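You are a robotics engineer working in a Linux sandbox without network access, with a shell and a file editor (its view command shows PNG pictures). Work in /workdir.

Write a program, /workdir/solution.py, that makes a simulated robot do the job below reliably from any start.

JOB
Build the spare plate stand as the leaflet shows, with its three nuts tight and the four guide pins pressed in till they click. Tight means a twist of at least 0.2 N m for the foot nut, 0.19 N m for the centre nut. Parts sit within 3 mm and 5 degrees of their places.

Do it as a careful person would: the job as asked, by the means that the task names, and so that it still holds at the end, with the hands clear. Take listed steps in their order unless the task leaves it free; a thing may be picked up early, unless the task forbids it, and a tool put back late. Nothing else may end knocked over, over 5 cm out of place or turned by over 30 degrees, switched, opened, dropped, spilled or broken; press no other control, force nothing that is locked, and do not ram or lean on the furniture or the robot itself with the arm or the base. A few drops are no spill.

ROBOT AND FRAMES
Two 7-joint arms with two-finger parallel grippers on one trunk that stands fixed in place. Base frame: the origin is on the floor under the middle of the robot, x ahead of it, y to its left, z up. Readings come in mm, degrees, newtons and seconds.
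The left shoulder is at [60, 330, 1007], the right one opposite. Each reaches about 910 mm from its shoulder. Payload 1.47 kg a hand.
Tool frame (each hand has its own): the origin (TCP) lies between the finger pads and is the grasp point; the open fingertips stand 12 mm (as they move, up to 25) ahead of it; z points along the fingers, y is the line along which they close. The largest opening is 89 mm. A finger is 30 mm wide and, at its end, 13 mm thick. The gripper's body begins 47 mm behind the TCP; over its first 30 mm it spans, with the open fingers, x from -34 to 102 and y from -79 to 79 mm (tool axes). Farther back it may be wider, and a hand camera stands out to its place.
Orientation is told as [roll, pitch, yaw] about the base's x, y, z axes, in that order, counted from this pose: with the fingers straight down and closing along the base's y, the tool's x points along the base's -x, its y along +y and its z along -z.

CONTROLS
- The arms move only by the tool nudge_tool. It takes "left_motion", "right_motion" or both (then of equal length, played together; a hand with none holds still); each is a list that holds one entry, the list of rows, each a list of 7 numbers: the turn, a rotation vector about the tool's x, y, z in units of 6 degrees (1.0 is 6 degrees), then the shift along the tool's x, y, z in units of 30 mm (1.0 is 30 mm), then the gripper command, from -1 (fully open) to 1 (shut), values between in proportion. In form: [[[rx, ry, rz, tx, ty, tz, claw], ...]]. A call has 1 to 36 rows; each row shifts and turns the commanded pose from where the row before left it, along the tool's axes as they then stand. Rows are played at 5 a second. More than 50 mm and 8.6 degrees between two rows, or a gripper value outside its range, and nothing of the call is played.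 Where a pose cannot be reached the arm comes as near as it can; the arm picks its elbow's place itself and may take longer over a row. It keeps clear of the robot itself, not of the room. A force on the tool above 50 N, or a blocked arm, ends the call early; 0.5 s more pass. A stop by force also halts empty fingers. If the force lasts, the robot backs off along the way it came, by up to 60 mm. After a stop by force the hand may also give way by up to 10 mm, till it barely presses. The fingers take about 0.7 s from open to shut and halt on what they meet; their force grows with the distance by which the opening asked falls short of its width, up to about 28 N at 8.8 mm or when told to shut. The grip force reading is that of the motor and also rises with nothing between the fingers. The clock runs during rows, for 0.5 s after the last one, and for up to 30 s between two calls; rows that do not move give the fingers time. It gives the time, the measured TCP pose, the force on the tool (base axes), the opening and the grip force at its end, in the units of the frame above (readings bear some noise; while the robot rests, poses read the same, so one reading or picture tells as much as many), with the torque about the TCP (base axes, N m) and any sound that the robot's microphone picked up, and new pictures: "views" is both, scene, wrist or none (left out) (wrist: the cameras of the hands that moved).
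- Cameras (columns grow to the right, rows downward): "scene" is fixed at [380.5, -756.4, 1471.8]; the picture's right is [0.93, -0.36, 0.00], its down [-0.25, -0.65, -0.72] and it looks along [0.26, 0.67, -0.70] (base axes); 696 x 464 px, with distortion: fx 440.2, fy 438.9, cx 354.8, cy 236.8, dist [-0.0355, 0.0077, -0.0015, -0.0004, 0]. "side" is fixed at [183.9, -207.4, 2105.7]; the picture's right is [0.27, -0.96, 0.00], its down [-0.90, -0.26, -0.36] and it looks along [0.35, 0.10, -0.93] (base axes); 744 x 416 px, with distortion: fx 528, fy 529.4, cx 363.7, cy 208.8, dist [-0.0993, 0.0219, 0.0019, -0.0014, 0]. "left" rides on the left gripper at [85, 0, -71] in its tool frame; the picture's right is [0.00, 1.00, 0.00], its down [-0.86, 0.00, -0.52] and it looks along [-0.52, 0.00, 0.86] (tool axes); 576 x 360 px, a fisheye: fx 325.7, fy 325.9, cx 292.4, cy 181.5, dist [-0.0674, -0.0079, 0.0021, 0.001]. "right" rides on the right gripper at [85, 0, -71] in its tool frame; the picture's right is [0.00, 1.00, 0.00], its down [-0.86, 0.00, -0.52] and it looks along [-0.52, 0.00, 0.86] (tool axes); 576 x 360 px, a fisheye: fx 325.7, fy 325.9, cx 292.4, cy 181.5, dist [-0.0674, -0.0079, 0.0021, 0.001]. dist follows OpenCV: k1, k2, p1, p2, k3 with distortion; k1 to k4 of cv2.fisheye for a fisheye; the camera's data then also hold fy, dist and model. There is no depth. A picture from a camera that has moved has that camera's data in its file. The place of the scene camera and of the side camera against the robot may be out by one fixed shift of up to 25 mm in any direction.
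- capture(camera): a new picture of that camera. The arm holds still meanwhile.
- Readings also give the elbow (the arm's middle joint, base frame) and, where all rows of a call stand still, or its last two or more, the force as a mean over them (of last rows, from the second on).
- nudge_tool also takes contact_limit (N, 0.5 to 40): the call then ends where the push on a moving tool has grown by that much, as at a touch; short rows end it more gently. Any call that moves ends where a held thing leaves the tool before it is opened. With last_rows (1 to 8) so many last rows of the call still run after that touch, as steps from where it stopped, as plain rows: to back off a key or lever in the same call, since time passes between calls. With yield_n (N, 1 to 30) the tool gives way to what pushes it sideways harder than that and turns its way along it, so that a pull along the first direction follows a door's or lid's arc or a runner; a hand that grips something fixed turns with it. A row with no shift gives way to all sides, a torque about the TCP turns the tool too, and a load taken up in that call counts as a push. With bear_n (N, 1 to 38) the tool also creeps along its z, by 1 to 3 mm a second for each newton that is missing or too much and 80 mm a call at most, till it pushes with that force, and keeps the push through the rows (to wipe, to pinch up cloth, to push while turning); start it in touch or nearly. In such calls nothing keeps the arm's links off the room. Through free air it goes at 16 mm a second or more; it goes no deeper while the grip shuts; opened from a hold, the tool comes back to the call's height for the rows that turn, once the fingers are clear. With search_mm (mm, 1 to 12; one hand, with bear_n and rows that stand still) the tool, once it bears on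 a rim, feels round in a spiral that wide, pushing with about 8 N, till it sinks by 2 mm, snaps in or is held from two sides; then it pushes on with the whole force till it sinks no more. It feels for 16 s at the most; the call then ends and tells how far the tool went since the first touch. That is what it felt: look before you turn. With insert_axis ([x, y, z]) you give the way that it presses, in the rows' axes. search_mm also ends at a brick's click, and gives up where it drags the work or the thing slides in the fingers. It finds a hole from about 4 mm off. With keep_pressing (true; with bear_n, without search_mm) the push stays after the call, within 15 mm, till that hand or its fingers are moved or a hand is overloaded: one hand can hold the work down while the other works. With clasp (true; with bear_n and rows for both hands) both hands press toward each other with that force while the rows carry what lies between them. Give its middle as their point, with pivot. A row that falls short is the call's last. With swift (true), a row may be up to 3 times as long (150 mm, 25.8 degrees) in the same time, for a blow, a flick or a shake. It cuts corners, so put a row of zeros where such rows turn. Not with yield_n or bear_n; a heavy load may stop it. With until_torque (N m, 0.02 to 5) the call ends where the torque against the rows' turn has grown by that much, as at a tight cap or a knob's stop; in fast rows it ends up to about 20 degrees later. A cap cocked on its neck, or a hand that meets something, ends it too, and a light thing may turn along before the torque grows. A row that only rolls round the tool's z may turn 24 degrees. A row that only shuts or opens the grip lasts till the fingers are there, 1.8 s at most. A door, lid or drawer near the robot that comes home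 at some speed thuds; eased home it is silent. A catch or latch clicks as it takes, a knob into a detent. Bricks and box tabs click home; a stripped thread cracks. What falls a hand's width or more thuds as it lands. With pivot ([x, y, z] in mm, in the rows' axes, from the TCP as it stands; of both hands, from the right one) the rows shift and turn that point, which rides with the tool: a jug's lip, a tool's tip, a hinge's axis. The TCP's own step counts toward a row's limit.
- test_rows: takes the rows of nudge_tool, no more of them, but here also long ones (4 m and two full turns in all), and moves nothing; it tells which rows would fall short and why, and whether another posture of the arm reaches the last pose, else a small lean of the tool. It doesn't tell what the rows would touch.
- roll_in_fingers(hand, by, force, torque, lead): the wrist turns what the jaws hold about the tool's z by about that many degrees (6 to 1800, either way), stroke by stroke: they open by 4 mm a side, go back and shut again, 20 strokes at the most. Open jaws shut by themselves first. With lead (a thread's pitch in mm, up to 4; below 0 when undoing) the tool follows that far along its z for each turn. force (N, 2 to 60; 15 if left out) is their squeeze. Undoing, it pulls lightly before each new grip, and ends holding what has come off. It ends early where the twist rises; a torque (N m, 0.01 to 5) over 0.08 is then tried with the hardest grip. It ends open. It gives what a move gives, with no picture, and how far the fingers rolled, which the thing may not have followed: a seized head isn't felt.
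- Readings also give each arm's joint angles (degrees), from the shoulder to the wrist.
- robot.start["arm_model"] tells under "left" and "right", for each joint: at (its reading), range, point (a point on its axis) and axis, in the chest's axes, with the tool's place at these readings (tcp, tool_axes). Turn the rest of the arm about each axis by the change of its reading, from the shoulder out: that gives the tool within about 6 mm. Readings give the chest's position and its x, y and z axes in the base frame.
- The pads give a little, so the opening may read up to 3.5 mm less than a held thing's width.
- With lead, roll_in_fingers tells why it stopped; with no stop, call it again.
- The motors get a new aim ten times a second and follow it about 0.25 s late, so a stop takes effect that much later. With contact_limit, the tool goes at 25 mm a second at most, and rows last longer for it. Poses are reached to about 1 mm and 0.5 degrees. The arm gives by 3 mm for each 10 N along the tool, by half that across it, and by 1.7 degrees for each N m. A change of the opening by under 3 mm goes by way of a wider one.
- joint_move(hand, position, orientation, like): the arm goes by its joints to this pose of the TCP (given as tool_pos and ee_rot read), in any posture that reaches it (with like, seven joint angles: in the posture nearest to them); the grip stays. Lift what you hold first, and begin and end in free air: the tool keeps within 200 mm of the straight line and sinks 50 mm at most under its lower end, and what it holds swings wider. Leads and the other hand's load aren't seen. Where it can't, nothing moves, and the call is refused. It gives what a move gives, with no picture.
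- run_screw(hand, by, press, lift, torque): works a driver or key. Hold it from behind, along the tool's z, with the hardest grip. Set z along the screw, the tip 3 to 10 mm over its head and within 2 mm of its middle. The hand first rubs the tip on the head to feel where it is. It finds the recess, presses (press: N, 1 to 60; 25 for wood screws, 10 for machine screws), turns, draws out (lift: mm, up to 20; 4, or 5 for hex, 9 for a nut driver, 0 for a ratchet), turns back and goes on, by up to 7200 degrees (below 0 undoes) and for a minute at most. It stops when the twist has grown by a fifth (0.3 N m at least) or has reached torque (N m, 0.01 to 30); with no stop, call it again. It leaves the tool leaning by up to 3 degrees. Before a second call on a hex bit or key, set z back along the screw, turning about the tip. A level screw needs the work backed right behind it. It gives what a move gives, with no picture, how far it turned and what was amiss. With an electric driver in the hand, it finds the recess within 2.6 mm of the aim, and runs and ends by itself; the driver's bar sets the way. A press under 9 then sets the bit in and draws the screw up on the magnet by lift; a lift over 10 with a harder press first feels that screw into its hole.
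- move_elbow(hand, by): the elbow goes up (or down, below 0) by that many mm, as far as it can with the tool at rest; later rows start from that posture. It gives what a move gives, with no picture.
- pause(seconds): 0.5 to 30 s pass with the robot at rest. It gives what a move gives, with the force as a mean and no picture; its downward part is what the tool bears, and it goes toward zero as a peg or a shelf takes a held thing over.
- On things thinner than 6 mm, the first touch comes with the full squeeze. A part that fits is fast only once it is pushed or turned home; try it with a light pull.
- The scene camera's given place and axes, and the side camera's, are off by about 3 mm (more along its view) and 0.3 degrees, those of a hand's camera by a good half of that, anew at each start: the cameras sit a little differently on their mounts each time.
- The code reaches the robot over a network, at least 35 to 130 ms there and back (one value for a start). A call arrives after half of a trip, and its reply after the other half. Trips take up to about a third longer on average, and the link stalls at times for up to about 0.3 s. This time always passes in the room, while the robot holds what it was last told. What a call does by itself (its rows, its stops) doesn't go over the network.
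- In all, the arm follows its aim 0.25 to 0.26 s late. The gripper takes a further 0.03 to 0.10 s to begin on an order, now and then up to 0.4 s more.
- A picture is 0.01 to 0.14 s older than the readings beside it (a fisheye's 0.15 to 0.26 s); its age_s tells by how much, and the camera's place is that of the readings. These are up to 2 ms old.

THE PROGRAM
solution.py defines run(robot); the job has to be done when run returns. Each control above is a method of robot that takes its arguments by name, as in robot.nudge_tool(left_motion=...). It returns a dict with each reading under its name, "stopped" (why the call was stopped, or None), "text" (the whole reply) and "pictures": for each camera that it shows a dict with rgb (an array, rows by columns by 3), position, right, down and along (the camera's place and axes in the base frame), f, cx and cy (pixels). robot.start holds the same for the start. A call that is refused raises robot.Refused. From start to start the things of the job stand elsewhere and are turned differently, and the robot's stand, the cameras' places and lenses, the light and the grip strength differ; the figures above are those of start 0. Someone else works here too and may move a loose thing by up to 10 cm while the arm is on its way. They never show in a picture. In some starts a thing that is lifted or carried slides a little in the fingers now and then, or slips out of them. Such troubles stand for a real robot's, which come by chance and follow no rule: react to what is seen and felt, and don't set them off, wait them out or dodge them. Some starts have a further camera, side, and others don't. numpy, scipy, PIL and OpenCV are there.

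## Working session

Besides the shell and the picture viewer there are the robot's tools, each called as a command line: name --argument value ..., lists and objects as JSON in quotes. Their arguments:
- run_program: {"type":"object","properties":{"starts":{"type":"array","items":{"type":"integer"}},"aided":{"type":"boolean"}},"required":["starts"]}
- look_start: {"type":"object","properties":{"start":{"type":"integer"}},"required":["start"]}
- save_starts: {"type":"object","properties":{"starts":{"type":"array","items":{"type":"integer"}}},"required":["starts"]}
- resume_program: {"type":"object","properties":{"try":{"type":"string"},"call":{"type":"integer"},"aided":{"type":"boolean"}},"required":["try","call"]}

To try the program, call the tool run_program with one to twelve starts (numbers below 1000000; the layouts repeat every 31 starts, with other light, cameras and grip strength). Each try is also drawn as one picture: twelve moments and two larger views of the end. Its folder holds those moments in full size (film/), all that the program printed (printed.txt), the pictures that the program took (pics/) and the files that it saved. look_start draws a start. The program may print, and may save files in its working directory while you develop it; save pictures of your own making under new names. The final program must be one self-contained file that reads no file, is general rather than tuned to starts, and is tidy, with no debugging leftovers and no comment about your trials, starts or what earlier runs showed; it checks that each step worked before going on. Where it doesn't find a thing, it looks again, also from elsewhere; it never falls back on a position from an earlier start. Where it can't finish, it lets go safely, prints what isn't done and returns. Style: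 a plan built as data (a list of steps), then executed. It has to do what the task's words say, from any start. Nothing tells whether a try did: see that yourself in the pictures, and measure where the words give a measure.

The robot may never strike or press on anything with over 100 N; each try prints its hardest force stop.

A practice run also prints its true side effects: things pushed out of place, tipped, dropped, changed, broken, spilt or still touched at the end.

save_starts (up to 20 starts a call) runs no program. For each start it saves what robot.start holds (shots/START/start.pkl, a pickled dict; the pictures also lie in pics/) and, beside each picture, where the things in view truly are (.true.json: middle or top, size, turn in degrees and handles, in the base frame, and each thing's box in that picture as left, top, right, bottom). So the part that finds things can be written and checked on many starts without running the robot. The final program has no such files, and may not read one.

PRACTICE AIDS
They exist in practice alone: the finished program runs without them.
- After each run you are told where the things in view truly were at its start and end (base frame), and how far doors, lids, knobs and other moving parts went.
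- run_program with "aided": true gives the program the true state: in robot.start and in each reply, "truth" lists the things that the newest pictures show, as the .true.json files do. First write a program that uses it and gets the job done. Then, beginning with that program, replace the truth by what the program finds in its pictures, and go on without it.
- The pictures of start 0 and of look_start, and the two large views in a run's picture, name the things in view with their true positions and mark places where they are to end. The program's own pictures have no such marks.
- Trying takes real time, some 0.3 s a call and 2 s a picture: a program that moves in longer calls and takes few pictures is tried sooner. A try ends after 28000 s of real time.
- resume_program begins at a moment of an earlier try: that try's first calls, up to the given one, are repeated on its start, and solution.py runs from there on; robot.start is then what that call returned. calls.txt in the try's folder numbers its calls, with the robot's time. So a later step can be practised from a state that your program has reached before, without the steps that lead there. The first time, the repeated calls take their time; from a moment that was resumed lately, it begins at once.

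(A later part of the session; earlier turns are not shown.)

View /workdir/runs/033_start95/film.png

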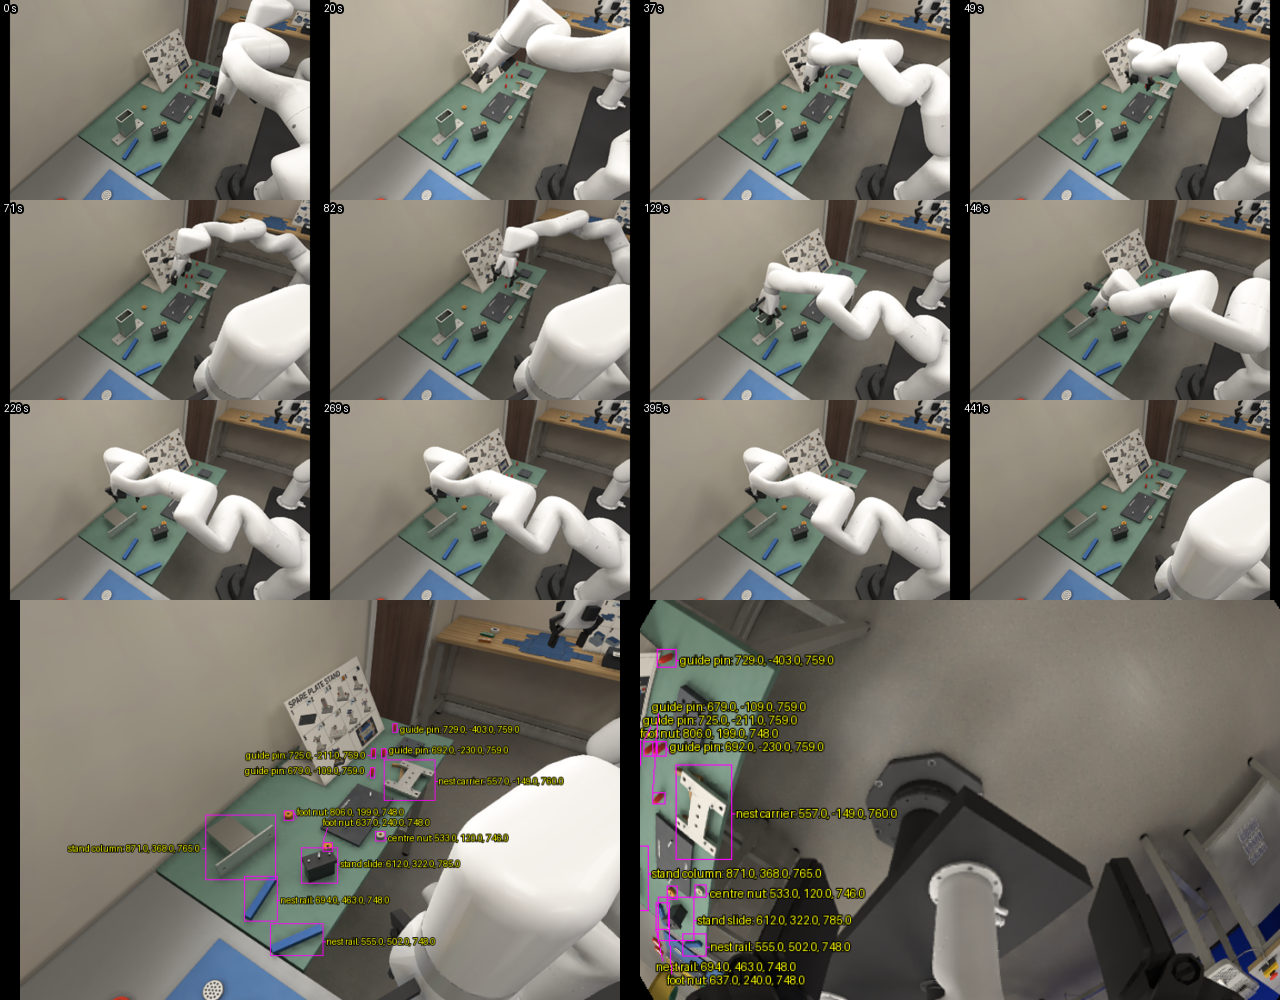

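```bash
cd /workdir; grep -n "STEP 10" -m1 -A48 runs/033_start102/trace.txt | cut -c1-240
```

```text
457:  [397 927] STEP 10 lay the carrier on the slide
458-  [397 927] plan fit left carrier [ 419.48 -215.31  751.67   -0.03    0.14   89.98] lean 0.0 cost 0.56 goal [429.18  24.86 901.95] cpu 0.05
459-398 931.5 nudge l11  [421.4, -216.0, 838.4] [0.1, 0.2, 90.1] F[-0.4, -0.6, -1.0] T[0.0, 0.0, -0.02] w59.4 0.0 J[44, 45, 19]  
460-399 932.6 pause l {'seconds': 0.5} [421.4, -216.2, 839.1] [0.0, 0.3, 90.1] F[0.4, -0.6, 0.2] T[0.0, 0.02, 0.0] w59.4 0.0 J[44, 45, 19]  
461-  [400 933] fit still_there fit carrier [ 419.98 -214.81  751.23    0.05    0.17   89.84] change [ 0.5   0.5  -0.43 -0.04  0.09 -0.13] sup 0.95
462-401 935.0 nudge l3 {'contact_limit': 8} [420.3, -215.5, 805.3] [0.1, 0.2, 90.1] F[0.4, 0.1, -0.2] T[0.01, 0.03, 0.01] w59.4 0.0 J[44, 48, 18]  
463-402 936.7 nudge l2 {'contact_limit': 8} [419.9, -215.3, 781.1] [0.1, 0.2, 89.6] F[-0.4, 0.6, 1.2] T[0.0, -0.02, 0.01] w59.4 0.0 J[44, 50, 18]  
464-403 937.8 pause l {'seconds': 0.5} [419.6, -215.2, 780.9] [0.1, 0.2, 89.6] F[0.5, 0.2, -0.3] T[0.04, 0.01, 0.0] w59.4 0.1 J[44, 50, 18]  
465-  [404 938] fit still_there fit carrier [ 419.98 -214.89  751.34    0.06    0.07   89.9 ] change [ 0.   -0.07  0.11  0.1   0.    0.05] sup 0.91
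466-405 939.9 nudge l1  [420.1, -213.0, 775.5] [0.1, 0.2, 89.6] F[0.5, 0.8, 0.6] T[0.03, 0.01, 0.02] w59.4 0.0 J[44, 50, 18]  
467-406 941.7 nudge l1  [419.9, -215.5, 777.1] [0.0, -0.3, 90.1] F[0.1, -0.8, -0.2] T[0.02, 0.0, -0.01] w59.4 0.2 J[44, 50, 18]  
468-407 943.2 nudge l1  [419.9, -215.6, 777.2] [0.0, -0.3, 90.1] F[-0.3, 0.2, -0.8] T[0.01, -0.01, -0.02] w48.3 27.4 J[44, 50, 18]  
469-408 944.4 pause l {'seconds': 0.5} [419.9, -215.6, 777.2] [0.0, -0.3, 90.1] F[0.1, -0.6, 0.3] T[-0.01, 0.02, 0.02] w48.3 28.0 J[44, 50, 18]  
470-  [409 944] fit carry_out take carrier [ 419.81 -214.6   751.39    0.02    0.05   89.84] change [-0.09  0.29  0.05  0.02  0.02 -0.26] sup 0.9
471-410 946.0 nudge l3  [418.2, -215.1, 801.2] [0.1, -0.3, 90.1] F[-0.5, 0.0, -3.3] T[0.0, -0.02, 0.01] w48.3 27.5 J[44, 48, 18]  
472-411 949.2 nudge l14  [424.5, -41.5, 1005.7] [-0.5, -0.2, 90.4] F[0.0, 1.8, 1.6] T[-0.17, 0.09, 0.01] w0.0 22.6 J[27, 9, 20] STOP row 13 (left): the held thing left the tool ['heard: thud']
473-lay the carrier on the slide: the part slipped out of the left hand
474-412 950.0 nudge l1  [423.6, -44.6, 1004.6] [-0.3, -0.1, 90.1] F[1.2, -0.2, 0.6] T[-0.03, -0.02, -0.02] w0.0 23.2 J[27, 9, 20]  ['heard: thud']
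475-  [412 950] DROP carrier [423.65 -43.69 978.78  -0.28   0.25  89.84]
476-413 951.1 nudge l2  [423.2, -43.3, 1041.0] [-0.3, -0.1, 90.1] F[-0.5, 0.8, -0.5] T[-0.01, 0.04, -0.04] w0.0 22.8 J[27, 8, 20]  
477-  [413 951] STEP 10 lay the carrier on the slide
478-414 957.2 nudge l23  [279.7, 617.9, 1116.3] [0.1, 0.1, -127.2] F[0.3, -0.1, -0.9] T[0.01, 0.01, 0.05] w89.0 0.0 J[-22, -24, -24]  
479-415 962.7 nudge r24  [427.9, -188.5, 930.7] [0.0, 12.1, -102.0] F[-0.5, 0.5, -1.1] T[0.02, -0.02, -0.01] w88.7 0.0 J[33, -17, -16]  
480-416 963.9 pause r {'seconds': 0.5} [427.5, -188.1, 929.6] [0.1, 12.1, -102.0] F[0.0, -0.6, -0.1] T[-0.01, 0.02, 0.02] w88.7 0.1 J[33, -17, -16]  
481-418 967.0 nudge r10  [385.4, -224.5, 923.1] [-0.1, 30.9, -162.4] F[-0.4, -0.8, 0.2] T[0.01, 0.0, 0.0] w88.7 0.1 J[13, -43, 8]  
482-419 968.1 pause r {'seconds': 0.5} [385.6, -224.4, 923.4] [-0.1, 30.9, -162.3] F[-0.1, 0.4, -0.2] T[-0.04, 0.02, 0.02] w88.7 0.1 J[13, -43, 8]  
483-421 971.1 nudge r10  [438.4, -231.6, 926.3] [0.2, 12.0, 137.4] F[0.9, 0.1, 1.1] T[-0.05, -0.02, -0.05] w88.7 0.0 J[-22, -21, 40]  
484-422 972.2 move_ r {'by': 150} [438.2, -230.6, 926.4] [0.2, 12.1, 137.6] F[0.7, 0.3, 0.1] T[0.02, 0.01, -0.01] w88.7 0.1 J[-10, -19, 29]  ['right hand out of reach, approached as far as the arm can: row 1']
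485-423 973.3 pause r {'seconds': 0.5} [438.2, -230.7, 926.4] [0.2, 12.1, 137.6] F[0.2, -0.5, 0.3] T[0.01, 0.0, 0.03] w88.7 0.1 J[-11, -19, 29]  
486-  [424 973] discover examine 3 ['wooden rest'] -> wooden rest [ 419. -266.  740.    0.    0.  116.] cpu 1.24
487-425 980.4 nudge r24  [420.0, -18.3, 1096.6] [0.1, 12.0, -81.4] F[0.2, 0.5, 0.8] T[0.01, -0.05, 0.01] w88.7 0.0 J[22, -6, 13]  
488-426 981.5 pause r {'seconds': 0.5} [420.1, -18.8, 1096.8] [0.1, 12.0, -81.6] F[-0.6, -0.7, -0.2] T[-0.03, -0.02, 0.02] w88.7 0.0 J[22, -6, 13]  
489-428 984.6 nudge r10  [396.3, -64.8, 1095.8] [-0.2, 31.3, -142.0] F[0.2, -0.5, 0.8] T[-0.01, 0.0, 0.02] w88.7 0.1 J[13, -36, 21]  
490-429 985.7 pause r {'seconds': 0.5} [396.4, -64.6, 1096.0] [-0.2, 31.3, -142.0] F[-0.2, 0.1, -0.4] T[-0.01, 0.03, 0.0] w88.7 0.1 J[13, -36, 21]  
491-431 989.0 nudge r10  [449.9, -53.4, 1098.0] [0.3, 12.0, 158.3] F[0.7, 0.4, -0.1] T[0.04, 0.0, -0.05] w88.7 0.0 J[-16, -8, 53]  
492-432 989.9 move_ r {'by': 150} [449.8, -53.4, 1097.8] [0.3, 12.0, 158.3] F[0.2, -0.5, 0.1] T[-0.01, -0.02, 0.03] w88.7 0.0 J[-16, -8, 53]  ['right hand out of reach, approached as far as the arm can: row 1']
493-433 991.1 pause r {'seconds': 0.5} [449.8, -53.3, 1097.8] [0.3, 12.0, 158.3] F[-0.7, -0.1, 0.4] T[-0.02, 0.0, -0.01] w88.7 0.1 J[-16, -8, 53]  
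494-  [434 991] fit examine confirm carrier [428.12  25.59 901.85   0.02  -0.    89.9 ] change [-1.06  0.72 -0.1   0.    0.02  0.08] sup 0.17
495-  [434 991] confirm carrier 0.17 1.18 [0.16 0.12 0.13]
496-  [434 991] discover examine 3 ['carrier'] -> cpu 3.26
497-435 996.8 nudge r6  [501.3, -104.3, 1033.7] [-0.2, 31.0, 180.0] F[0.4, -0.2, 0.2] T[0.01, -0.01, 0.0] w88.7 0.2 J[-13, -20, 41]  
498-436 998.0 move_ r {'by': 150} [501.2, -104.4, 1033.9] [-0.2, 31.0, 180.0] F[-0.6, -0.1, 0.5] T[0.01, 0.03, 0.03] w88.7 0.0 J[2, -17, 28]  ['right hand out of reach, approached as far as the arm can: row 1']
499-437 999.1 pause r {'seconds': 0.5} [501.2, -104.4, 1034.0] [-0.2, 31.0, 180.0] F[1.0, -0.5, 0.2] T[-0.02, -0.02, -0.01] w88.7 0.1 J[2, -17, 28]  
500-439 1001.7 nudge r7  [395.2, -254.1, 1033.5] [-0.4, 31.1, 180.0] F[0.3, 0.3, 1.2] T[0.02, -0.04, 0.04] w88.7 0.1 J[9, -52, 6]  
501-440 1002.8 pause r {'seconds': 0.5} [395.7, -253.7, 1033.8] [-0.2, 31.0, 180.0] F[0.3, -0.1, -0.3] T[-0.01, 0.03, 0.0] w88.7 0.0 J[9, -51, 7]  
502-  [441 1003] discover search 2 ['carrier'] -> cpu 10.68
503-442 1015.7 nudge r6  [412.9, -425.0, 1038.1] [0.2, 30.9, 179.9] F[-0.4, 0.5, 0.3] T[-0.05, 0.01, -0.03] w88.7 0.1 J[3, -48, -20]  
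504-443 1016.9 pause r {'seconds': 0.5} [412.7, -424.5, 1037.8] [0.3, 30.9, 179.8] F[-0.5, -0.6, -0.4] T[-0.01, 0.0, 0.0] w88.7 0.1 J[3, -48, -20]  
505-  [444 1017] discover search 3 ['carrier'] -> cpu 10.0
```

View /workdir/runs/033_start102/film.png

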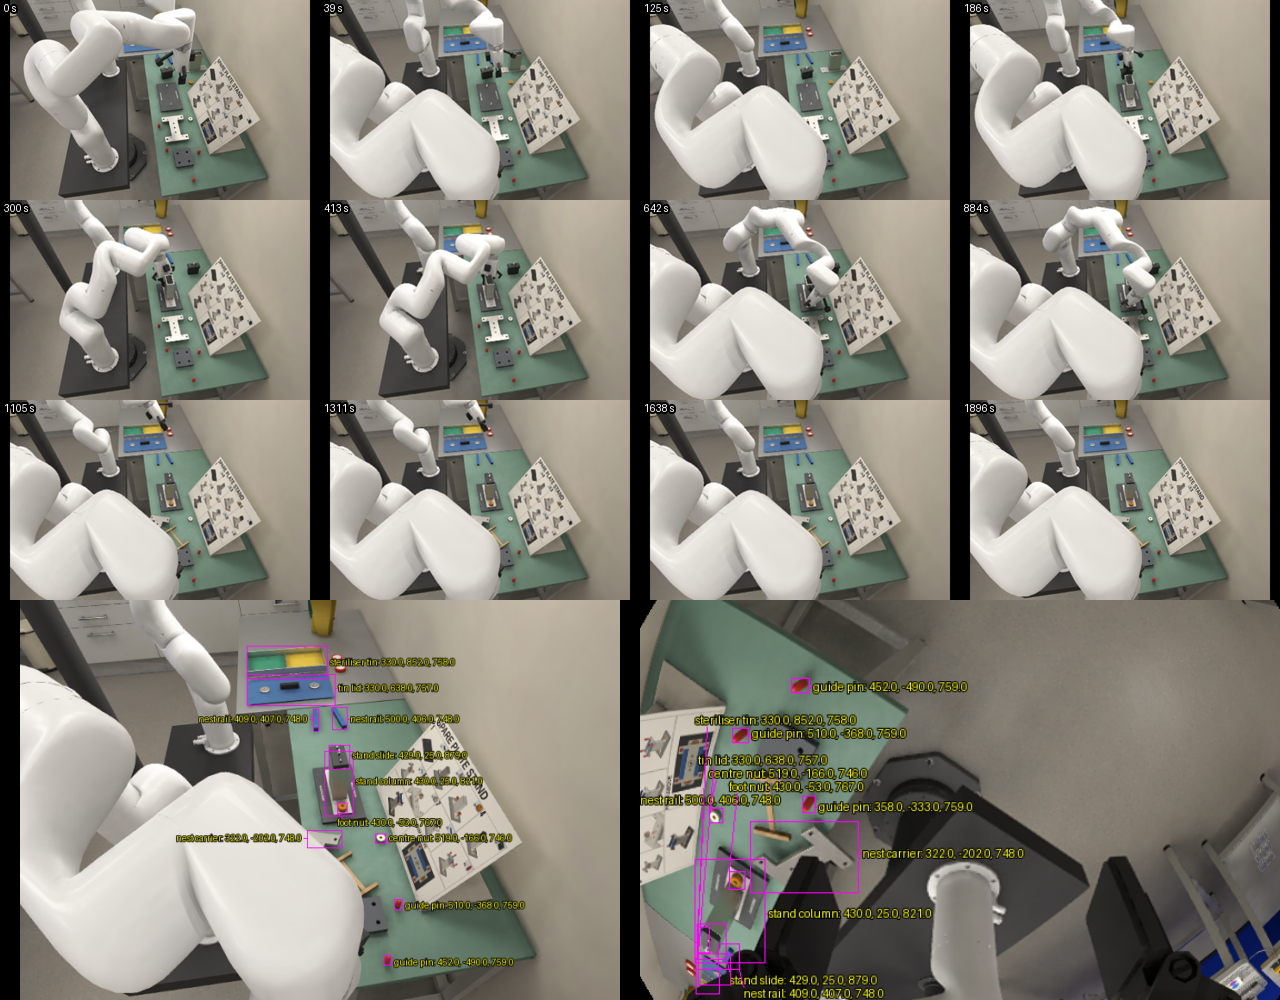

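```bash
cd /workdir; n=$(grep -n "arm was blocked" -m1 runs/033_start99/trace.txt | cut -d: -f1); sed -n "$((n-22)),$((n+26))p" runs/033_start99/trace.txt | cut -c1-270
```

```text
  [598 1355] fit still_there fit rail on its side [537.47 340.55 740.     0.     0.    70.07] change [ 0.68  2.27  0.    0.    0.   -0.89] sup 0.86
599 1357.0 nudge l2 {'contact_limit': 8} [537.6, 342.6, 803.0] [0.1, -9.9, -109.9] F[0.4, 0.1, 0.5] T[0.01, -0.01, -0.03] w27.6 0.1 J[19, 20, -25]  
600 1358.7 nudge l2 {'contact_limit': 8} [537.7, 340.6, 777.5] [0.0, -9.9, -109.8] F[0.0, -0.1, 0.2] T[0.02, 0.01, 0.03] w27.6 0.0 J[18, 24, -23]  
601 1359.8 pause l {'seconds': 0.5} [537.9, 340.4, 778.0] [0.1, -9.9, -109.9] F[-0.5, 0.0, 0.2] T[0.0, 0.03, 0.02] w27.6 0.0 J[18, 24, -23]  
  [602 1360] fit still_there fit rail on its side [537.74 341.2  740.     0.     0.    70.07] change [0.27 0.65 0.   0.   0.   0.  ] sup 1.0
603 1361.1 nudge l1  [539.8, 342.6, 773.4] [0.1, -9.9, -109.9] F[-0.5, 0.4, 0.0] T[0.02, 0.02, 0.03] w27.6 0.1 J[18, 24, -23]  
604 1362.0 nudge l1  [537.5, 342.2, 773.0] [-0.1, -10.4, -109.8] F[0.0, 0.8, -0.1] T[-0.02, -0.03, 0.01] w27.6 0.0 J[18, 24, -23]  
605 1363.2 nudge l1  [537.5, 342.0, 773.0] [-0.1, -10.4, -109.8] F[-0.1, 0.5, 0.7] T[0.03, 0.03, -0.01] w15.9 28.0 J[18, 24, -23]  
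606 1364.3 pause l {'seconds': 0.5} [537.5, 342.0, 773.0] [-0.1, -10.4, -109.8] F[1.3, 0.1, -0.6] T[-0.01, 0.01, -0.02] w15.9 28.0 J[18, 24, -23]  
  [607 1364] fit carry_out take rail on its side [537.26 341.31 739.92   0.09   0.01  70.03] change [ 0.04 -0.07 -0.08 -0.01 -0.01 -0.15] sup 0.99
608 1366.0 nudge l3  [536.6, 341.5, 799.4] [-0.1, -10.4, -109.8] F[-0.5, -0.1, -0.2] T[0.0, 0.01, 0.01] w15.9 28.2 J[18, 21, -24]  
609 1381.7 nudge l28  [441.7, 36.4, 844.8] [1.4, 79.8, -89.0] F[-0.5, 0.1, -0.3] T[0.02, -0.03, -0.01] w15.9 28.0 J[58, 68, -1]  
610 1382.8 pause l {'seconds': 0.5} [441.6, 36.2, 845.0] [1.5, 79.7, -88.9] F[-0.4, 0.0, -0.7] T[-0.03, 0.01, -0.01] w15.9 27.7 J[58, 68, -1]  
  [611 1383] load rail on its side change [-1.81  0.27  0.27  0.01  0.   -0.01] sup 1.0 mid [442.05  62.09 844.59]
612 1385.8 nudge l2 {'contact_limit': 8} [440.8, 31.6, 823.3] [1.4, 79.7, -88.4] F[-0.3, 0.3, -0.5] T[-0.04, 0.01, 0.0] w15.9 28.2 J[58, 73, -2]  
613 1387.0 nudge l1 {'contact_limit': 8} [441.7, 31.6, 809.5] [-0.1, 79.5, -90.2] F[-0.7, 0.2, -1.0] T[-0.04, -0.03, -0.02] w15.9 28.1 J[58, 75, -2]  
614 1388.6 nudge l4 {'contact_limit': 4} [441.9, 31.8, 801.4] [0.1, 79.6, -90.0] F[1.1, 0.8, -0.2] T[0.0, 0.01, 0.0] w15.9 28.2 J[58, 76, -2] STOP row 4 (left): contact; the commanded pose now lies on the row's line, as far along as the tool got 
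615 1389.7 nudge l1  [441.8, 31.8, 801.4] [0.0, 79.6, -90.0] F[0.0, 0.0, 0.1] T[-0.01, -0.02, -0.01] w28.4 0.0 J[58, 76, -2]  
616 1391.5 nudge l6  [441.8, 35.6, 903.6] [-12.6, 80.5, -102.5] F[1.7, 1.8, -23.2] T[0.69, 1.03, 0.05] w28.4 0.8 J[60, 64, -4]  
617 1392.6 pause l {'seconds': 0.5} [441.7, 35.6, 904.1] [-14.4, 80.7, -104.2] F[1.3, 2.0, -22.8] T[0.66, 1.0, 0.07] w28.4 1.0 J[60, 64, -4]  
  [618 1393] fit still_there fit rail on its end [442.3   57.23 740.     0.     0.   179.27] change [ 0.28 -0.79  0.    0.    0.   -0.73] sup 1.0
  [618 1393] plan tip right rail on its end [442.3   57.23 740.     0.     0.   179.27] lean -25.0 cost 3.66 goal [567.83 302.83 748.  ] cpu 1.11
619 1396.1 nudge l23  [432.1, 30.5, 982.1] [-92.8, 78.9, 177.3] F[-4.2, -7.8, -18.7] T[0.97, 1.19, -0.77] w88.8 1.6 J[64, 63, -8] STOP row 6 (left): the arm was blocked (hand on something outside) ['heard: thud']
lay rail 2: the left arm was stopped in row 6 (left hand): the arm was blocked (hand on something outside); the commanded pose is now the measured one
620 1397.6 nudge l1  [434.3, 32.5, 983.5] [-84.0, 81.4, -172.9] F[-1.0, 0.2, -0.2] T[0.04, -0.01, 0.03] w88.6 0.0 J[63, 64, -8]  
621 1398.9 nudge l3  [433.8, 33.5, 1040.6] [-83.3, 81.4, -172.1] F[0.2, -1.0, 0.3] T[-0.05, -0.01, 0.01] w88.6 0.1 J[64, 59, -10]  
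  [621 1399] STEP 14 lay rail 2
  [621 1399] plan tip right rail on its end [442.3   57.23 740.     0.     0.   179.27] lean -25.0 cost 4.43 goal [567.83 302.83 748.  ] cpu 1.19
622 1405.5 nudge l20  [281.4, 617.5, 1123.5] [-0.1, 0.5, -127.3] F[0.9, 0.3, 0.6] T[0.02, 0.01, 0.02] w88.6 0.0 J[47, -62, -48]  
623 1407.8 move_ l {'by': 150} [281.5, 617.8, 1123.0] [0.0, 0.4, -127.4] F[-0.2, 0.3, -0.7] T[-0.01, 0.0, 0.0] w88.6 0.0 J[-49, -22, -2]  ['left hand out of reach, approached as far as the arm can: row 1']
624 1415.8 nudge r36  [422.2, 55.3, 990.9] [0.0, -25.1, -0.8] F[0.3, 0.2, 0.1] T[0.02, -0.01, 0.0] w23.6 0.0 J[43, 0, 11]  
625 1417.1 nudge r3  [422.6, 58.0, 893.4] [0.1, -25.1, -0.9] F[0.0, -0.3, 0.4] T[-0.05, -0.01, 0.0] w23.6 0.1 J[43, 9, 10]  
626 1418.2 pause r {'seconds': 0.5} [422.7, 57.7, 893.0] [0.1, -25.1, -0.8] F[0.6, -0.5, -0.2] T[-0.01, -0.03, 0.0] w23.6 0.0 J[42, 9, 10]  
  [627 1418] fit still_there fit rail on its end [442.23  56.94 740.     0.     0.   179.3 ] change [-0.07 -0.28  0.    0.    0.    0.03] sup 0.05
  [627 1418] fit still_there fit rail on its end [442.45  56.64 740.     0.     0.   179.35] change [ 0.14 -0.59  0.    0.    0.    0.08] sup 0.04
628 1423.3 nudge r19  [435.9, 82.2, 1116.6] [-0.4, 11.9, -74.5] F[0.0, 0.0, 0.2] T[-0.02, 0.02, 0.02] w88.8 0.1 J[40, 12, 4]  
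629 1424.4 pause r {'seconds': 0.5} [436.0, 82.2, 1116.6] [-0.3, 11.9, -74.4] F[0.7, -0.1, -0.1] T[-0.01, -0.02, 0.0] w88.8 0.0 J[40, 12, 4]  
631 1427.5 nudge r10  [415.6, 31.1, 1113.0] [-0.1, 31.1, -134.7] F[0.0, -0.6, 0.9] T[0.01, 0.01, -0.01] w88.8 0.1 J[35, -17, 9]  
632 1428.7 pause r {'seconds': 0.5} [415.6, 31.2, 1113.1] [0.0, 31.1, -134.6] F[0.1, 0.0, -0.6] T[0.0, 0.0, -0.01] w88.8 0.1 J[35, -17, 9]  
634 1431.8 nudge r10  [467.3, 50.6, 1114.5] [-0.2, 12.2, 165.0] F[0.6, 1.0, -0.1] T[0.02, -0.04, -0.02] w88.8 0.0 J[31, 12, 20]  
635 1432.9 pause r {'seconds': 0.5} [467.5, 50.3, 1114.6] [-0.2, 12.2, 165.1] F[0.2, 0.7, 0.5] T[-0.02, 0.0, 0.05] w88.8 0.0 J[31, 12, 20]  
  [636 1433] fit examine confirm rail [560.41  76.66 912.1   -0.01   0.01  89.34] change [-0.21 -0.12 -0.03 -0.   -0.   -0.  ] sup 0.13
  [636 1433] confirm rail 0.13 0.22 [0. 0. 0.]
  [636 1433] discover examine 3 ['rail'] -> cpu 15.32
637 1451.0 nudge r8  [604.0, -56.7, 1034.3] [0.4, 31.0, -179.9] F[0.1, 0.0, -0.2] T[0.01, 0.01, 0.05] w88.8 0.1 J[19, 7, 12]  
638 1452.1 pause r {'seconds': 0.5} [604.2, -57.3, 1033.3] [0.4, 30.9, -179.9] F[0.3, -0.2, 0.2] T[0.01, -0.01, 0.01] w88.8 0.0 J[19, 7, 12]  
640 1454.7 nudge r7  [490.6, -202.4, 1034.4] [-0.2, 31.1, -180.0] F[-0.4, 0.9, 0.7] T[-0.02, -0.04, 0.01] w88.8 0.0 J[19, -26, 0]  
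641 1455.9 pause r {'seconds': 0.5} [491.0, -201.9, 1034.5] [-0.1, 30.9, -180.0] F[-0.5, 0.2, -0.7] T[-0.04, 0.02, 0.02] w88.8 0.2 J[19, -25, 1]  
  [642 1456] discover search 2 ['rail'] -> rail [510.  47. 915.   1.  -2.  84.] cpu 23.44
```

View /workdir/runs/033_start99/film.png

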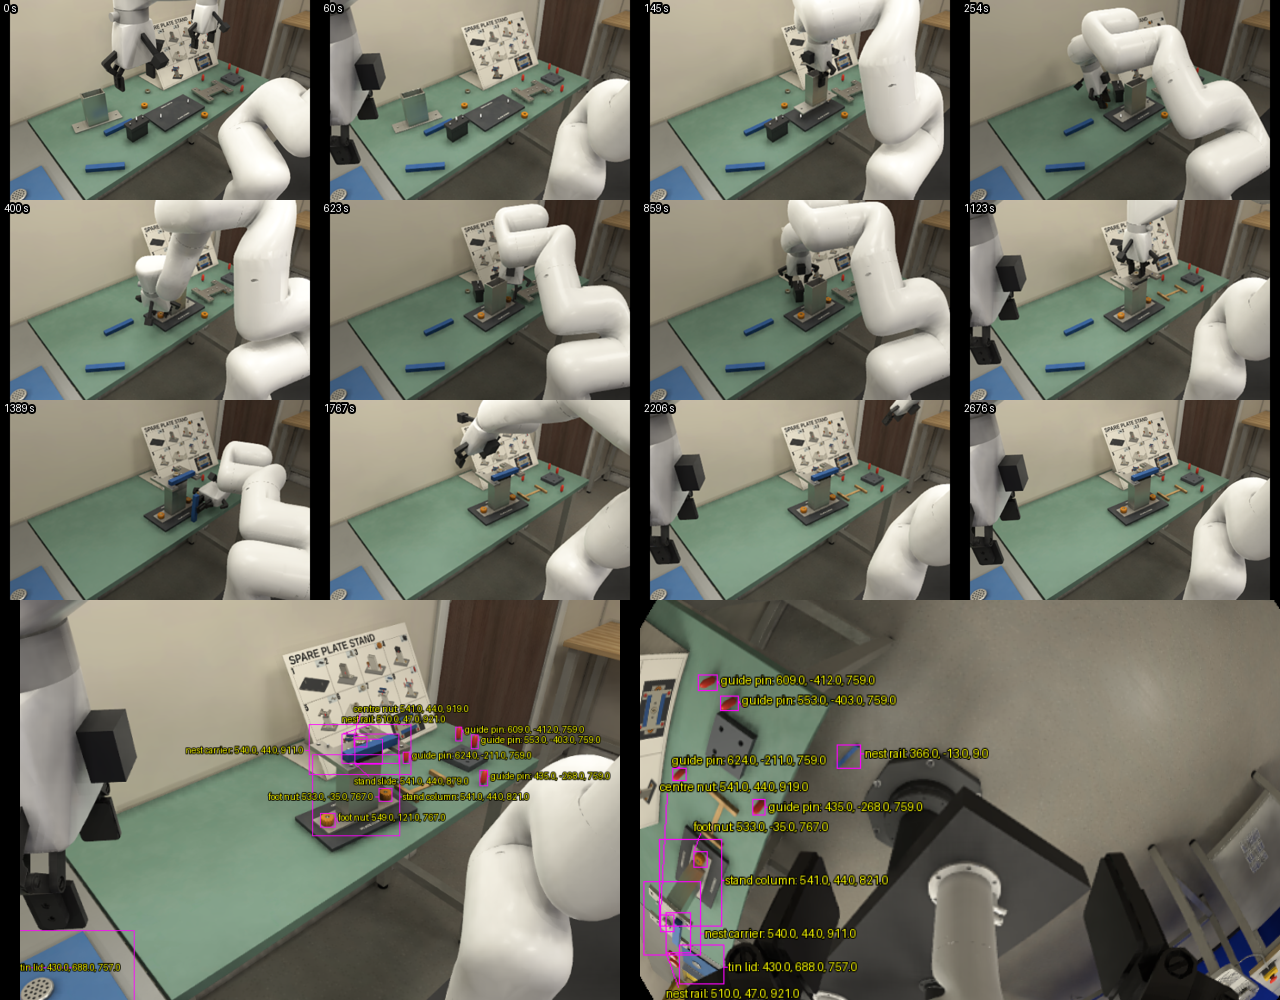

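```bash
cd /workdir; n=$(grep -n "hand met something" -m1 runs/033_start101/trace.txt | cut -d: -f1); sed -n "$((n-10)),$((n+3))p" runs/033_start101/trace.txt | cut -c1-270; echo ......; n=$(grep -n "passed its limit" -m1 runs/033_start101/trace.txt | cut -d: -f1); sed -n "$((n-14)),$((n+14))p" runs/033_start101/trace.txt | cut -c1-270
```

```text
  [76 158] confirm column 0.97 0.97 [0.55]
  [76 158] STEP 3 make room for the foot nuts
  [76 158] STEP 4 put on the first foot nut
  [76 158] plan fit left foot nut [435.68 -78.48 740.     0.     0.     0.  ] lean -18.0 cost 2.86 goal [529.99   2.51 759.01] cpu 0.75
77 165.6 nudge l20  [431.3, -79.8, 831.4] [0.3, -17.9, -0.1] F[-0.9, -0.2, 0.0] T[0.02, 0.0, -0.02] w39.6 0.1 J[30, 22, 23]  
78 166.6 pause l {'seconds': 0.5} [431.3, -79.4, 831.2] [0.3, -17.9, 0.0] F[-0.8, -0.2, 1.2] T[-0.01, 0.02, 0.0] w39.6 0.1 J[29, 22, 23]  
  [79 167] fit still_there fit foot nut [436.37 -78.48 740.     0.     0.     0.  ] change [0.69 0.   0.   0.   0.   0.  ] sup 0.82
  [79 167] fit still_there fit foot nut [436.4  -78.48 740.     0.     0.     0.  ] change [0.73 0.   0.   0.   0.   0.  ] sup 0.82
80 168.9 nudge l3 {'contact_limit': 8} [434.8, -77.9, 801.3] [-0.2, -17.8, 0.1] F[-0.4, -0.9, -0.7] T[0.02, 0.0, 0.0] w39.6 0.0 J[30, 26, 21]  
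81 170.8 nudge l2 {'contact_limit': 8} [433.9, -79.0, 782.7] [-0.3, -17.9, -0.1] F[-0.7, 0.8, 1.3] T[-0.06, 0.04, -0.03] w40.1 0.4 J[31, 28, 20] STOP row 2 (left): contact; the commanded pose now lies on the row's line, as far along as the tool got 
put on the first foot nut: the hand met something on its way down to the foot nut
82 171.9 nudge l3  [433.6, -77.7, 843.4] [-0.3, -18.0, 0.0] F[0.5, -0.4, -0.4] T[-0.01, -0.01, -0.01] w39.5 0.2 J[28, 20, 24]  
  [82 172] STEP 4 put on the first foot nut
83 179.8 nudge l36  [299.1, 532.0, 1121.8] [-0.1, -2.1, -156.3] F[-0.6, -1.1, -0.4] T[0.02, 0.0, -0.01] w89.0 0.0 J[-26, -30, -10]  
......
177 450.8 nudge l13  [525.1, 8.0, 791.5] [0.3, 38.9, 125.4] F[-0.4, -0.1, 0.0] T[-0.03, 0.06, -0.04] w39.8 0.0 J[-21, 53, 69]  
178 456.1 nudge l14 {'until_torque': 0.22} [531.0, 6.2, 792.1] [0.0, 39.1, 55.2] F[-4.5, -1.6, -0.2] T[0.01, 0.14, 0.0] w27.7 20.9 J[-1, 43, 28]  
179 459.7 nudge l13  [527.5, 8.3, 793.5] [-0.5, 39.2, 124.8] F[0.8, -0.1, 0.2] T[0.01, 0.03, 0.02] w40.1 0.1 J[-20, 51, 68]  
180 463.6 nudge l14 {'until_torque': 0.22} [531.3, 6.7, 791.3] [0.6, 39.1, 55.3] F[-3.7, 1.3, -0.7] T[0.0, 0.18, 0.03] w26.6 21.5 J[1, 43, 26]  
181 467.1 nudge l13  [525.5, 8.5, 793.1] [0.1, 39.1, 125.0] F[1.3, 0.4, -1.2] T[-0.01, 0.03, 0.04] w40.3 0.1 J[5, 31, 35]  
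182 471.0 nudge l14 {'until_torque': 0.22} [530.7, 6.0, 793.6] [0.9, 39.4, 55.7] F[-3.3, -0.3, 0.7] T[0.07, 0.21, -0.04] w27.6 20.0 J[2, 42, 24]  
183 474.9 nudge l13  [526.8, 7.2, 793.0] [0.3, 39.1, 125.8] F[-0.2, -0.2, -0.3] T[0.02, 0.02, 0.0] w39.5 0.0 J[6, 31, 34]  
184 479.0 nudge l14 {'until_torque': 0.22} [531.4, 6.7, 793.1] [0.7, 39.0, 55.2] F[-3.7, -1.7, 2.4] T[-0.1, -0.02, 0.0] w27.9 21.0 J[3, 42, 23]  
185 482.9 nudge l13  [525.0, 7.4, 793.1] [-0.4, 38.8, 124.5] F[-0.6, -0.1, -0.3] T[0.02, -0.07, 0.07] w40.1 0.1 J[6, 31, 34]  
186 486.6 nudge l14 {'until_torque': 0.22} [531.2, 7.0, 793.4] [0.6, 39.2, 55.8] F[-5.0, -2.1, 1.4] T[0.08, 0.19, -0.01] w27.4 20.9 J[-1, 43, 28]  
187 490.4 nudge l13  [527.7, 9.3, 793.8] [0.4, 38.9, 125.9] F[1.0, -0.3, -0.1] T[0.01, 0.03, -0.05] w40.2 0.1 J[-20, 50, 67]  
188 494.3 nudge l14 {'until_torque': 0.22} [530.7, 6.1, 790.5] [0.4, 38.7, 55.1] F[-2.8, -1.6, 0.3] T[-0.06, -0.04, -0.05] w27.0 20.7 J[0, 43, 27]  
189 497.7 nudge l13  [526.5, 8.7, 792.1] [-0.1, 39.1, 125.0] F[0.5, 0.6, 0.3] T[-0.03, 0.02, 0.0] w40.4 0.0 J[6, 31, 34]  
190 501.3 nudge l14 {'until_torque': 0.22} [530.5, 6.1, 793.2] [0.4, 39.0, 54.8] F[-2.1, -0.2, 1.5] T[0.09, 0.19, 0.0] w28.0 20.3 J[0, 43, 26]  
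191 505.2 nudge l13  [520.0, 6.0, 787.3] [0.4, 38.2, 120.6] F[0.0, -0.2, 1.0] T[0.01, -0.03, 0.05] w39.9 0.1 J[-16, 43, 60] STOP row 13 (left): the force on the tool passed its limit at 50 N (the readings are from after the stop) 
tighten the first foot nut: the left arm was stopped in row 13 (left hand): the force on the tool passed its limit at 50 N (the readings are from after the stop); the commanded pose is now the measured one
192 506.6 nudge l3  [519.9, 6.0, 847.0] [0.2, 38.2, 120.4] F[0.1, -0.6, -0.2] T[-0.02, 0.01, -0.02] w39.6 0.1 J[2, 20, 37]  
  [192 507] STEP 5 tighten the first foot nut
  [192 507] strokes left 39.0 125.12 55.12 95.12
193 510.7 nudge l5  [528.8, 7.6, 818.4] [0.2, 39.1, 95.1] F[0.7, 0.3, -1.4] T[-0.03, 0.0, -0.01] w39.6 0.1 J[-3, 27, 33]  
194 511.8 move_ l {'by': 150} [529.1, 7.5, 819.2] [0.1, 39.1, 95.2] F[0.0, -0.2, 0.2] T[0.01, 0.05, -0.02] w39.6 0.1 J[17, 24, 11]  ['left hand out of reach, approached as far as the arm can: row 1']
195 512.9 pause l {'seconds': 0.5} [528.8, 7.5, 818.9] [0.1, 39.1, 95.2] F[0.5, 0.1, 0.2] T[0.02, 0.01, 0.03] w39.6 0.0 J[17, 24, 11]  
  [196 513] stand 0.78 [-0.01  1.4   0.03 -0.    0.    0.45]
  [196 513] fit tighten sight_stand base [528.33 -75.67 739.84  -0.     0.01  90.43] change [ 0.02 -0.14 -0.01 -0.   -0.    0.06] sup 1.0
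197 515.0 nudge l2 {'contact_limit': 8} [528.1, 8.6, 793.0] [0.1, 39.1, 95.2] F[0.1, 0.1, -0.2] T[-0.01, 0.02, 0.0] w39.6 0.1 J[16, 28, 12]  
198 516.8 nudge l6  [525.1, 8.3, 792.0] [-0.1, 39.1, 124.9] F[-0.1, 1.2, 0.0] T[0.02, -0.01, -0.03] w39.6 0.0 J[21, 26, 17]  
199 520.5 nudge l14 {'until_torque': 0.22} [530.9, 7.4, 793.8] [0.1, 38.4, 55.6] F[4.4, -0.6, 0.2] T[-0.05, -0.08, 0.22] w28.0 20.4 J[13, 40, 11]  
200 524.5 nudge l13  [522.9, 7.9, 793.1] [-0.1, 39.0, 125.3] F[0.4, -0.4, -0.3] T[-0.01, -0.01, -0.01] w40.1 0.1 J[18, 27, 21]  
201 525.5 nudge l1  [524.0, 9.0, 793.5] [-0.1, 39.0, 125.4] F[2.3, 0.6, 0.7] T[-0.08, -0.09, 0.18] w27.1 20.8 J[18, 27, 21]  
```

```bash
cd /workdir; n=$(grep -n "proper hold" -m1 runs/033_start106/trace.txt | cut -d: -f1); sed -n "$((n-14)),$((n+3))p" runs/033_start106/trace.txt | cut -c1-250; echo ......; n=$(grep -n "steps farther" -m1 runs/033_start106/trace.txt | cut -d: -f1); sed -n "$((n-8)),$((n+6))p" runs/033_start106/trace.txt | cut -c1-250; echo ....;  n=$(grep -n "passed its limit" -m1 runs/033_start99/trace.txt | cut -d: -f1); sed -n "$((n-6)),$((n+4))p" runs/033_start99/trace.txt | cut -c1-270
```

```text
644 1439.6 nudge l34  [511.8, 186.1, 830.8] [-0.2, -9.8, -61.5] F[-0.2, -0.1, 0.4] T[-0.01, 0.03, -0.02] w27.6 0.1 J[40, 10, -24]  
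645 1440.7 pause l {'seconds': 0.5} [511.5, 185.7, 830.8] [-0.1, -9.8, -61.6] F[0.2, 0.2, -0.1] T[0.02, -0.01, -0.02] w27.6 0.0 J[40, 10, -24]  
  [646 1441] fit still_there fit rail on its side [517.46 181.78 740.     0.     0.   118.39] change [-0.05 -0.33  0.    0.    0.    0.26] sup 0.57
  [646 1441] fit still_there fit rail on its side [517.45 181.76 740.     0.     0.   118.41] change [-0.06 -0.34  0.    0.    0.    0.29] sup 0.57
647 1443.2 nudge l3 {'contact_limit': 8} [517.9, 181.5, 797.7] [-0.2, -9.8, -61.6] F[0.2, 0.1, -0.9] T[0.02, 0.03, 0.01] w27.6 0.0 J[38, 16, -21]  
648 1444.8 nudge l2 {'contact_limit': 8} [517.5, 182.2, 774.6] [0.2, -10.1, -61.7] F[0.3, 0.0, 0.4] T[0.0, -0.01, -0.02] w27.6 0.0 J[37, 19, -19]  
649 1445.8 pause l {'seconds': 0.5} [517.3, 182.2, 774.5] [0.2, -10.1, -61.7] F[0.4, 0.6, 0.0] T[0.01, 0.03, 0.01] w27.6 0.0 J[37, 19, -19]  
  [650 1446] fit still_there fit rail on its side [517.69 181.63 740.     0.     0.   118.38] change [ 0.24 -0.15  0.    0.    0.   -0.01] sup 0.54
  [650 1446] fit still_there fit rail on its side [517.7  181.63 740.     0.     0.   118.38] change [ 0.24 -0.15  0.    0.    0.   -0.01] sup 0.54
651 1447.4 nudge l1  [518.3, 183.1, 769.4] [0.2, -10.1, -61.7] F[-0.4, 0.1, 0.5] T[0.0, -0.01, 0.01] w27.6 0.0 J[36, 20, -18]  
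652 1448.2 nudge l1  [517.2, 182.5, 769.1] [-0.5, -10.1, -61.6] F[-0.1, 0.0, -0.5] T[-0.05, 0.0, -0.02] w27.6 0.3 J[36, 20, -18]  
653 1449.3 nudge l1  [517.7, 182.5, 769.1] [-0.3, -10.1, -61.6] F[0.1, -0.2, 0.3] T[0.03, -0.01, 0.02] w15.9 28.1 J[36, 20, -18]  
654 1450.4 pause l {'seconds': 0.5} [517.7, 182.5, 769.1] [-0.3, -10.1, -61.6] F[0.2, -0.6, 0.1] T[0.03, 0.01, 0.0] w15.9 28.2 J[36, 20, -18]  
  [655 1450] fit carry_out take rail on its side [517.72 182.26 740.     0.29   0.15 118.84] change [-0.21  0.51 -0.   -0.13 -0.07  0.49] sup 0.41
lay rail 2: the fingers did not get a proper hold of the rail on its side
656 1451.9 nudge l1  [517.7, 182.5, 769.1] [-0.4, -10.1, -61.6] F[0.1, -0.1, 0.1] T[0.0, 0.02, -0.01] w26.3 0.0 J[36, 20, -18]  
657 1453.2 nudge l3  [517.8, 183.0, 830.0] [-0.3, -10.1, -61.6] F[-0.5, -0.1, 0.2] T[-0.03, 0.04, 0.0] w26.3 0.0 J[39, 11, -23]  
  [657 1453] STEP 14 lay rail 2
......
676 1509.4 nudge l2 {'contact_limit': 8} [506.3, 209.9, 776.3] [-4.3, -7.1, -61.7] F[0.4, 0.2, -0.4] T[-0.02, -0.02, -0.03] w27.7 0.1 J[46, 20, -33]  
677 1510.4 pause l {'seconds': 0.5} [506.1, 210.2, 776.2] [-4.3, -7.1, -61.7] F[0.2, -0.4, 0.3] T[0.0, 0.0, 0.0] w27.7 0.1 J[46, 20, -33]  
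  [678 1510] fit still_there fit rail on its side [517.74 180.07 747.86   4.05   7.08 118.26] change [-0.05 -0.24 -0.11 -0.39 -0.32  0.12] sup 1.0
679 1511.5 nudge l1  [503.6, 210.0, 772.2] [-3.9, -6.8, -61.7] F[0.2, 0.1, 0.3] T[-0.02, -0.01, 0.01] w27.7 0.0 J[46, 21, -33]  
680 1512.5 nudge l1  [504.6, 209.4, 772.5] [-3.9, -6.9, -61.7] F[0.1, -0.7, 0.2] T[-0.03, -0.03, 0.03] w16.0 28.3 J[46, 21, -33]  
681 1513.6 pause l {'seconds': 0.5} [504.6, 209.5, 772.5] [-3.9, -6.9, -61.7] F[-0.1, -0.1, 0.7] T[-0.04, -0.01, 0.04] w16.0 28.0 J[46, 21, -33]  
  [682 1514] fit carry_out take rail on its side [518.   180.15 747.94   3.9    7.26 118.32] change [-0.14 -0.13  0.11 -0.16 -0.09  0.01] sup 0.96
683 1515.1 nudge l3  [503.1, 209.9, 797.1] [-3.9, -6.7, -61.7] F[1.4, 0.0, -1.4] T[0.02, 0.01, 0.02] w16.0 28.3 J[48, 17, -35]  
lay rail 2: a move of the left arm was refused: row 25 steps farther than a row can; nothing moved
684 1518.9 nudge l1  [503.1, 209.8, 796.9] [-3.9, -6.7, -61.7] F[-0.1, 0.0, -1.3] T[0.02, 0.01, -0.02] w16.0 27.8 J[48, 17, -35]  
685 1520.1 nudge l2  [503.4, 209.4, 811.6] [-3.9, -6.8, -61.7] F[-0.2, -0.3, -1.3] T[0.02, -0.03, -0.01] w16.0 27.9 J[49, 15, -36]  
686 1521.1 nudge l2  [504.6, 210.5, 818.7] [-4.1, -7.2, -61.6] F[-0.1, 0.2, -0.7] T[0.03, 0.01, 0.02] w16.0 28.4 J[49, 14, -37]  
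687 1522.0 move_ l {'by': 150} [504.6, 210.4, 818.5] [-4.1, -7.1, -61.6] F[0.2, -0.3, -1.2] T[0.03, 0.05, 0.03] w16.0 27.5 J[49, 14, -37]  ['left hand out of reach, approached as far as the arm can: row 1']
688 1523.0 pause l {'seconds': 0.5} [504.6, 210.4, 818.5] [-4.1, -7.1, -61.6] F[-0.1, -0.6, -1.2] T[0.03, 0.0, 0.0] w16.0 28.3 J[49, 14, -37]  
  [689 1523] load rail on its side change [ 0.01 -0.36 -0.02  0.   -0.01 -0.14] sup 0.94 mid [517.71 182.1  802.94]
....
  [892 2640] fit examine confirm rail [560.74  76.18 912.17  -0.01   0.    89.76] change [ 0.12 -0.59  0.04  0.   -0.01  0.42] sup 0.22
  [892 2640] confirm rail 0.22 0.66 [0. 0. 0.]
  [892 2640] discover examine 3 ['rail'] -> rail on its end [510.  10. 748.   1.  10. -98.] cpu 13.09
  [892 2640] plan tip right rail on its end [510.03  10.18 747.54   1.17  10.45 -97.95] lean -32.0 cost 4.87 goal [567.83 302.83 748.  ] cpu 1.27
893 2659.9 nudge l21  [277.8, 619.4, 1119.3] [0.0, -0.1, -126.7] F[-0.6, 0.3, -0.7] T[0.01, 0.02, -0.02] w88.6 0.1 J[16, -37, -46]  
894 2661.5 move_ l {'by': 150} [278.7, 618.9, 1119.4] [0.0, 0.0, -126.9] F[0.1, -0.2, -0.5] T[0.02, -0.01, 0.02] w88.6 0.1 J[-33, -22, -15]  ['left hand out of reach, approached as far as the arm can: row 1']
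895 2667.4 nudge r25  [506.2, -25.4, 941.6] [-2.0, -43.5, 83.9] F[-0.4, -0.5, 4.8] T[0.01, 0.15, 0.08] w33.3 0.7 J[-2, 4, 27] STOP row 25 (right): the force on the tool passed its limit at 56 N (the readings are from after the stop) 
lay rail 2: the right arm was stopped in row 25 (right hand): the force on the tool passed its limit at 56 N (the readings are from after the stop); the commanded pose is now the measured one
896 2668.7 nudge r1  [505.3, -25.4, 941.7] [-2.3, -43.5, 84.2] F[-0.5, 0.0, 0.2] T[-0.05, -0.02, 0.01] w30.5 0.3 J[-2, 4, 27]  
897 2669.9 nudge r3  [505.4, -25.7, 1001.7] [-2.5, -43.4, 84.2] F[0.7, -0.3, -0.6] T[0.03, 0.01, 0.01] w30.5 0.1 J[-2, -2, 26]  
898 2675.8 nudge r22  [281.2, -618.6, 1120.0] [0.3, 0.1, 127.4] F[0.7, -0.3, -0.3] T[-0.01, -0.01, -0.06] w88.9 0.0 J[-22, -24, -23]  
```

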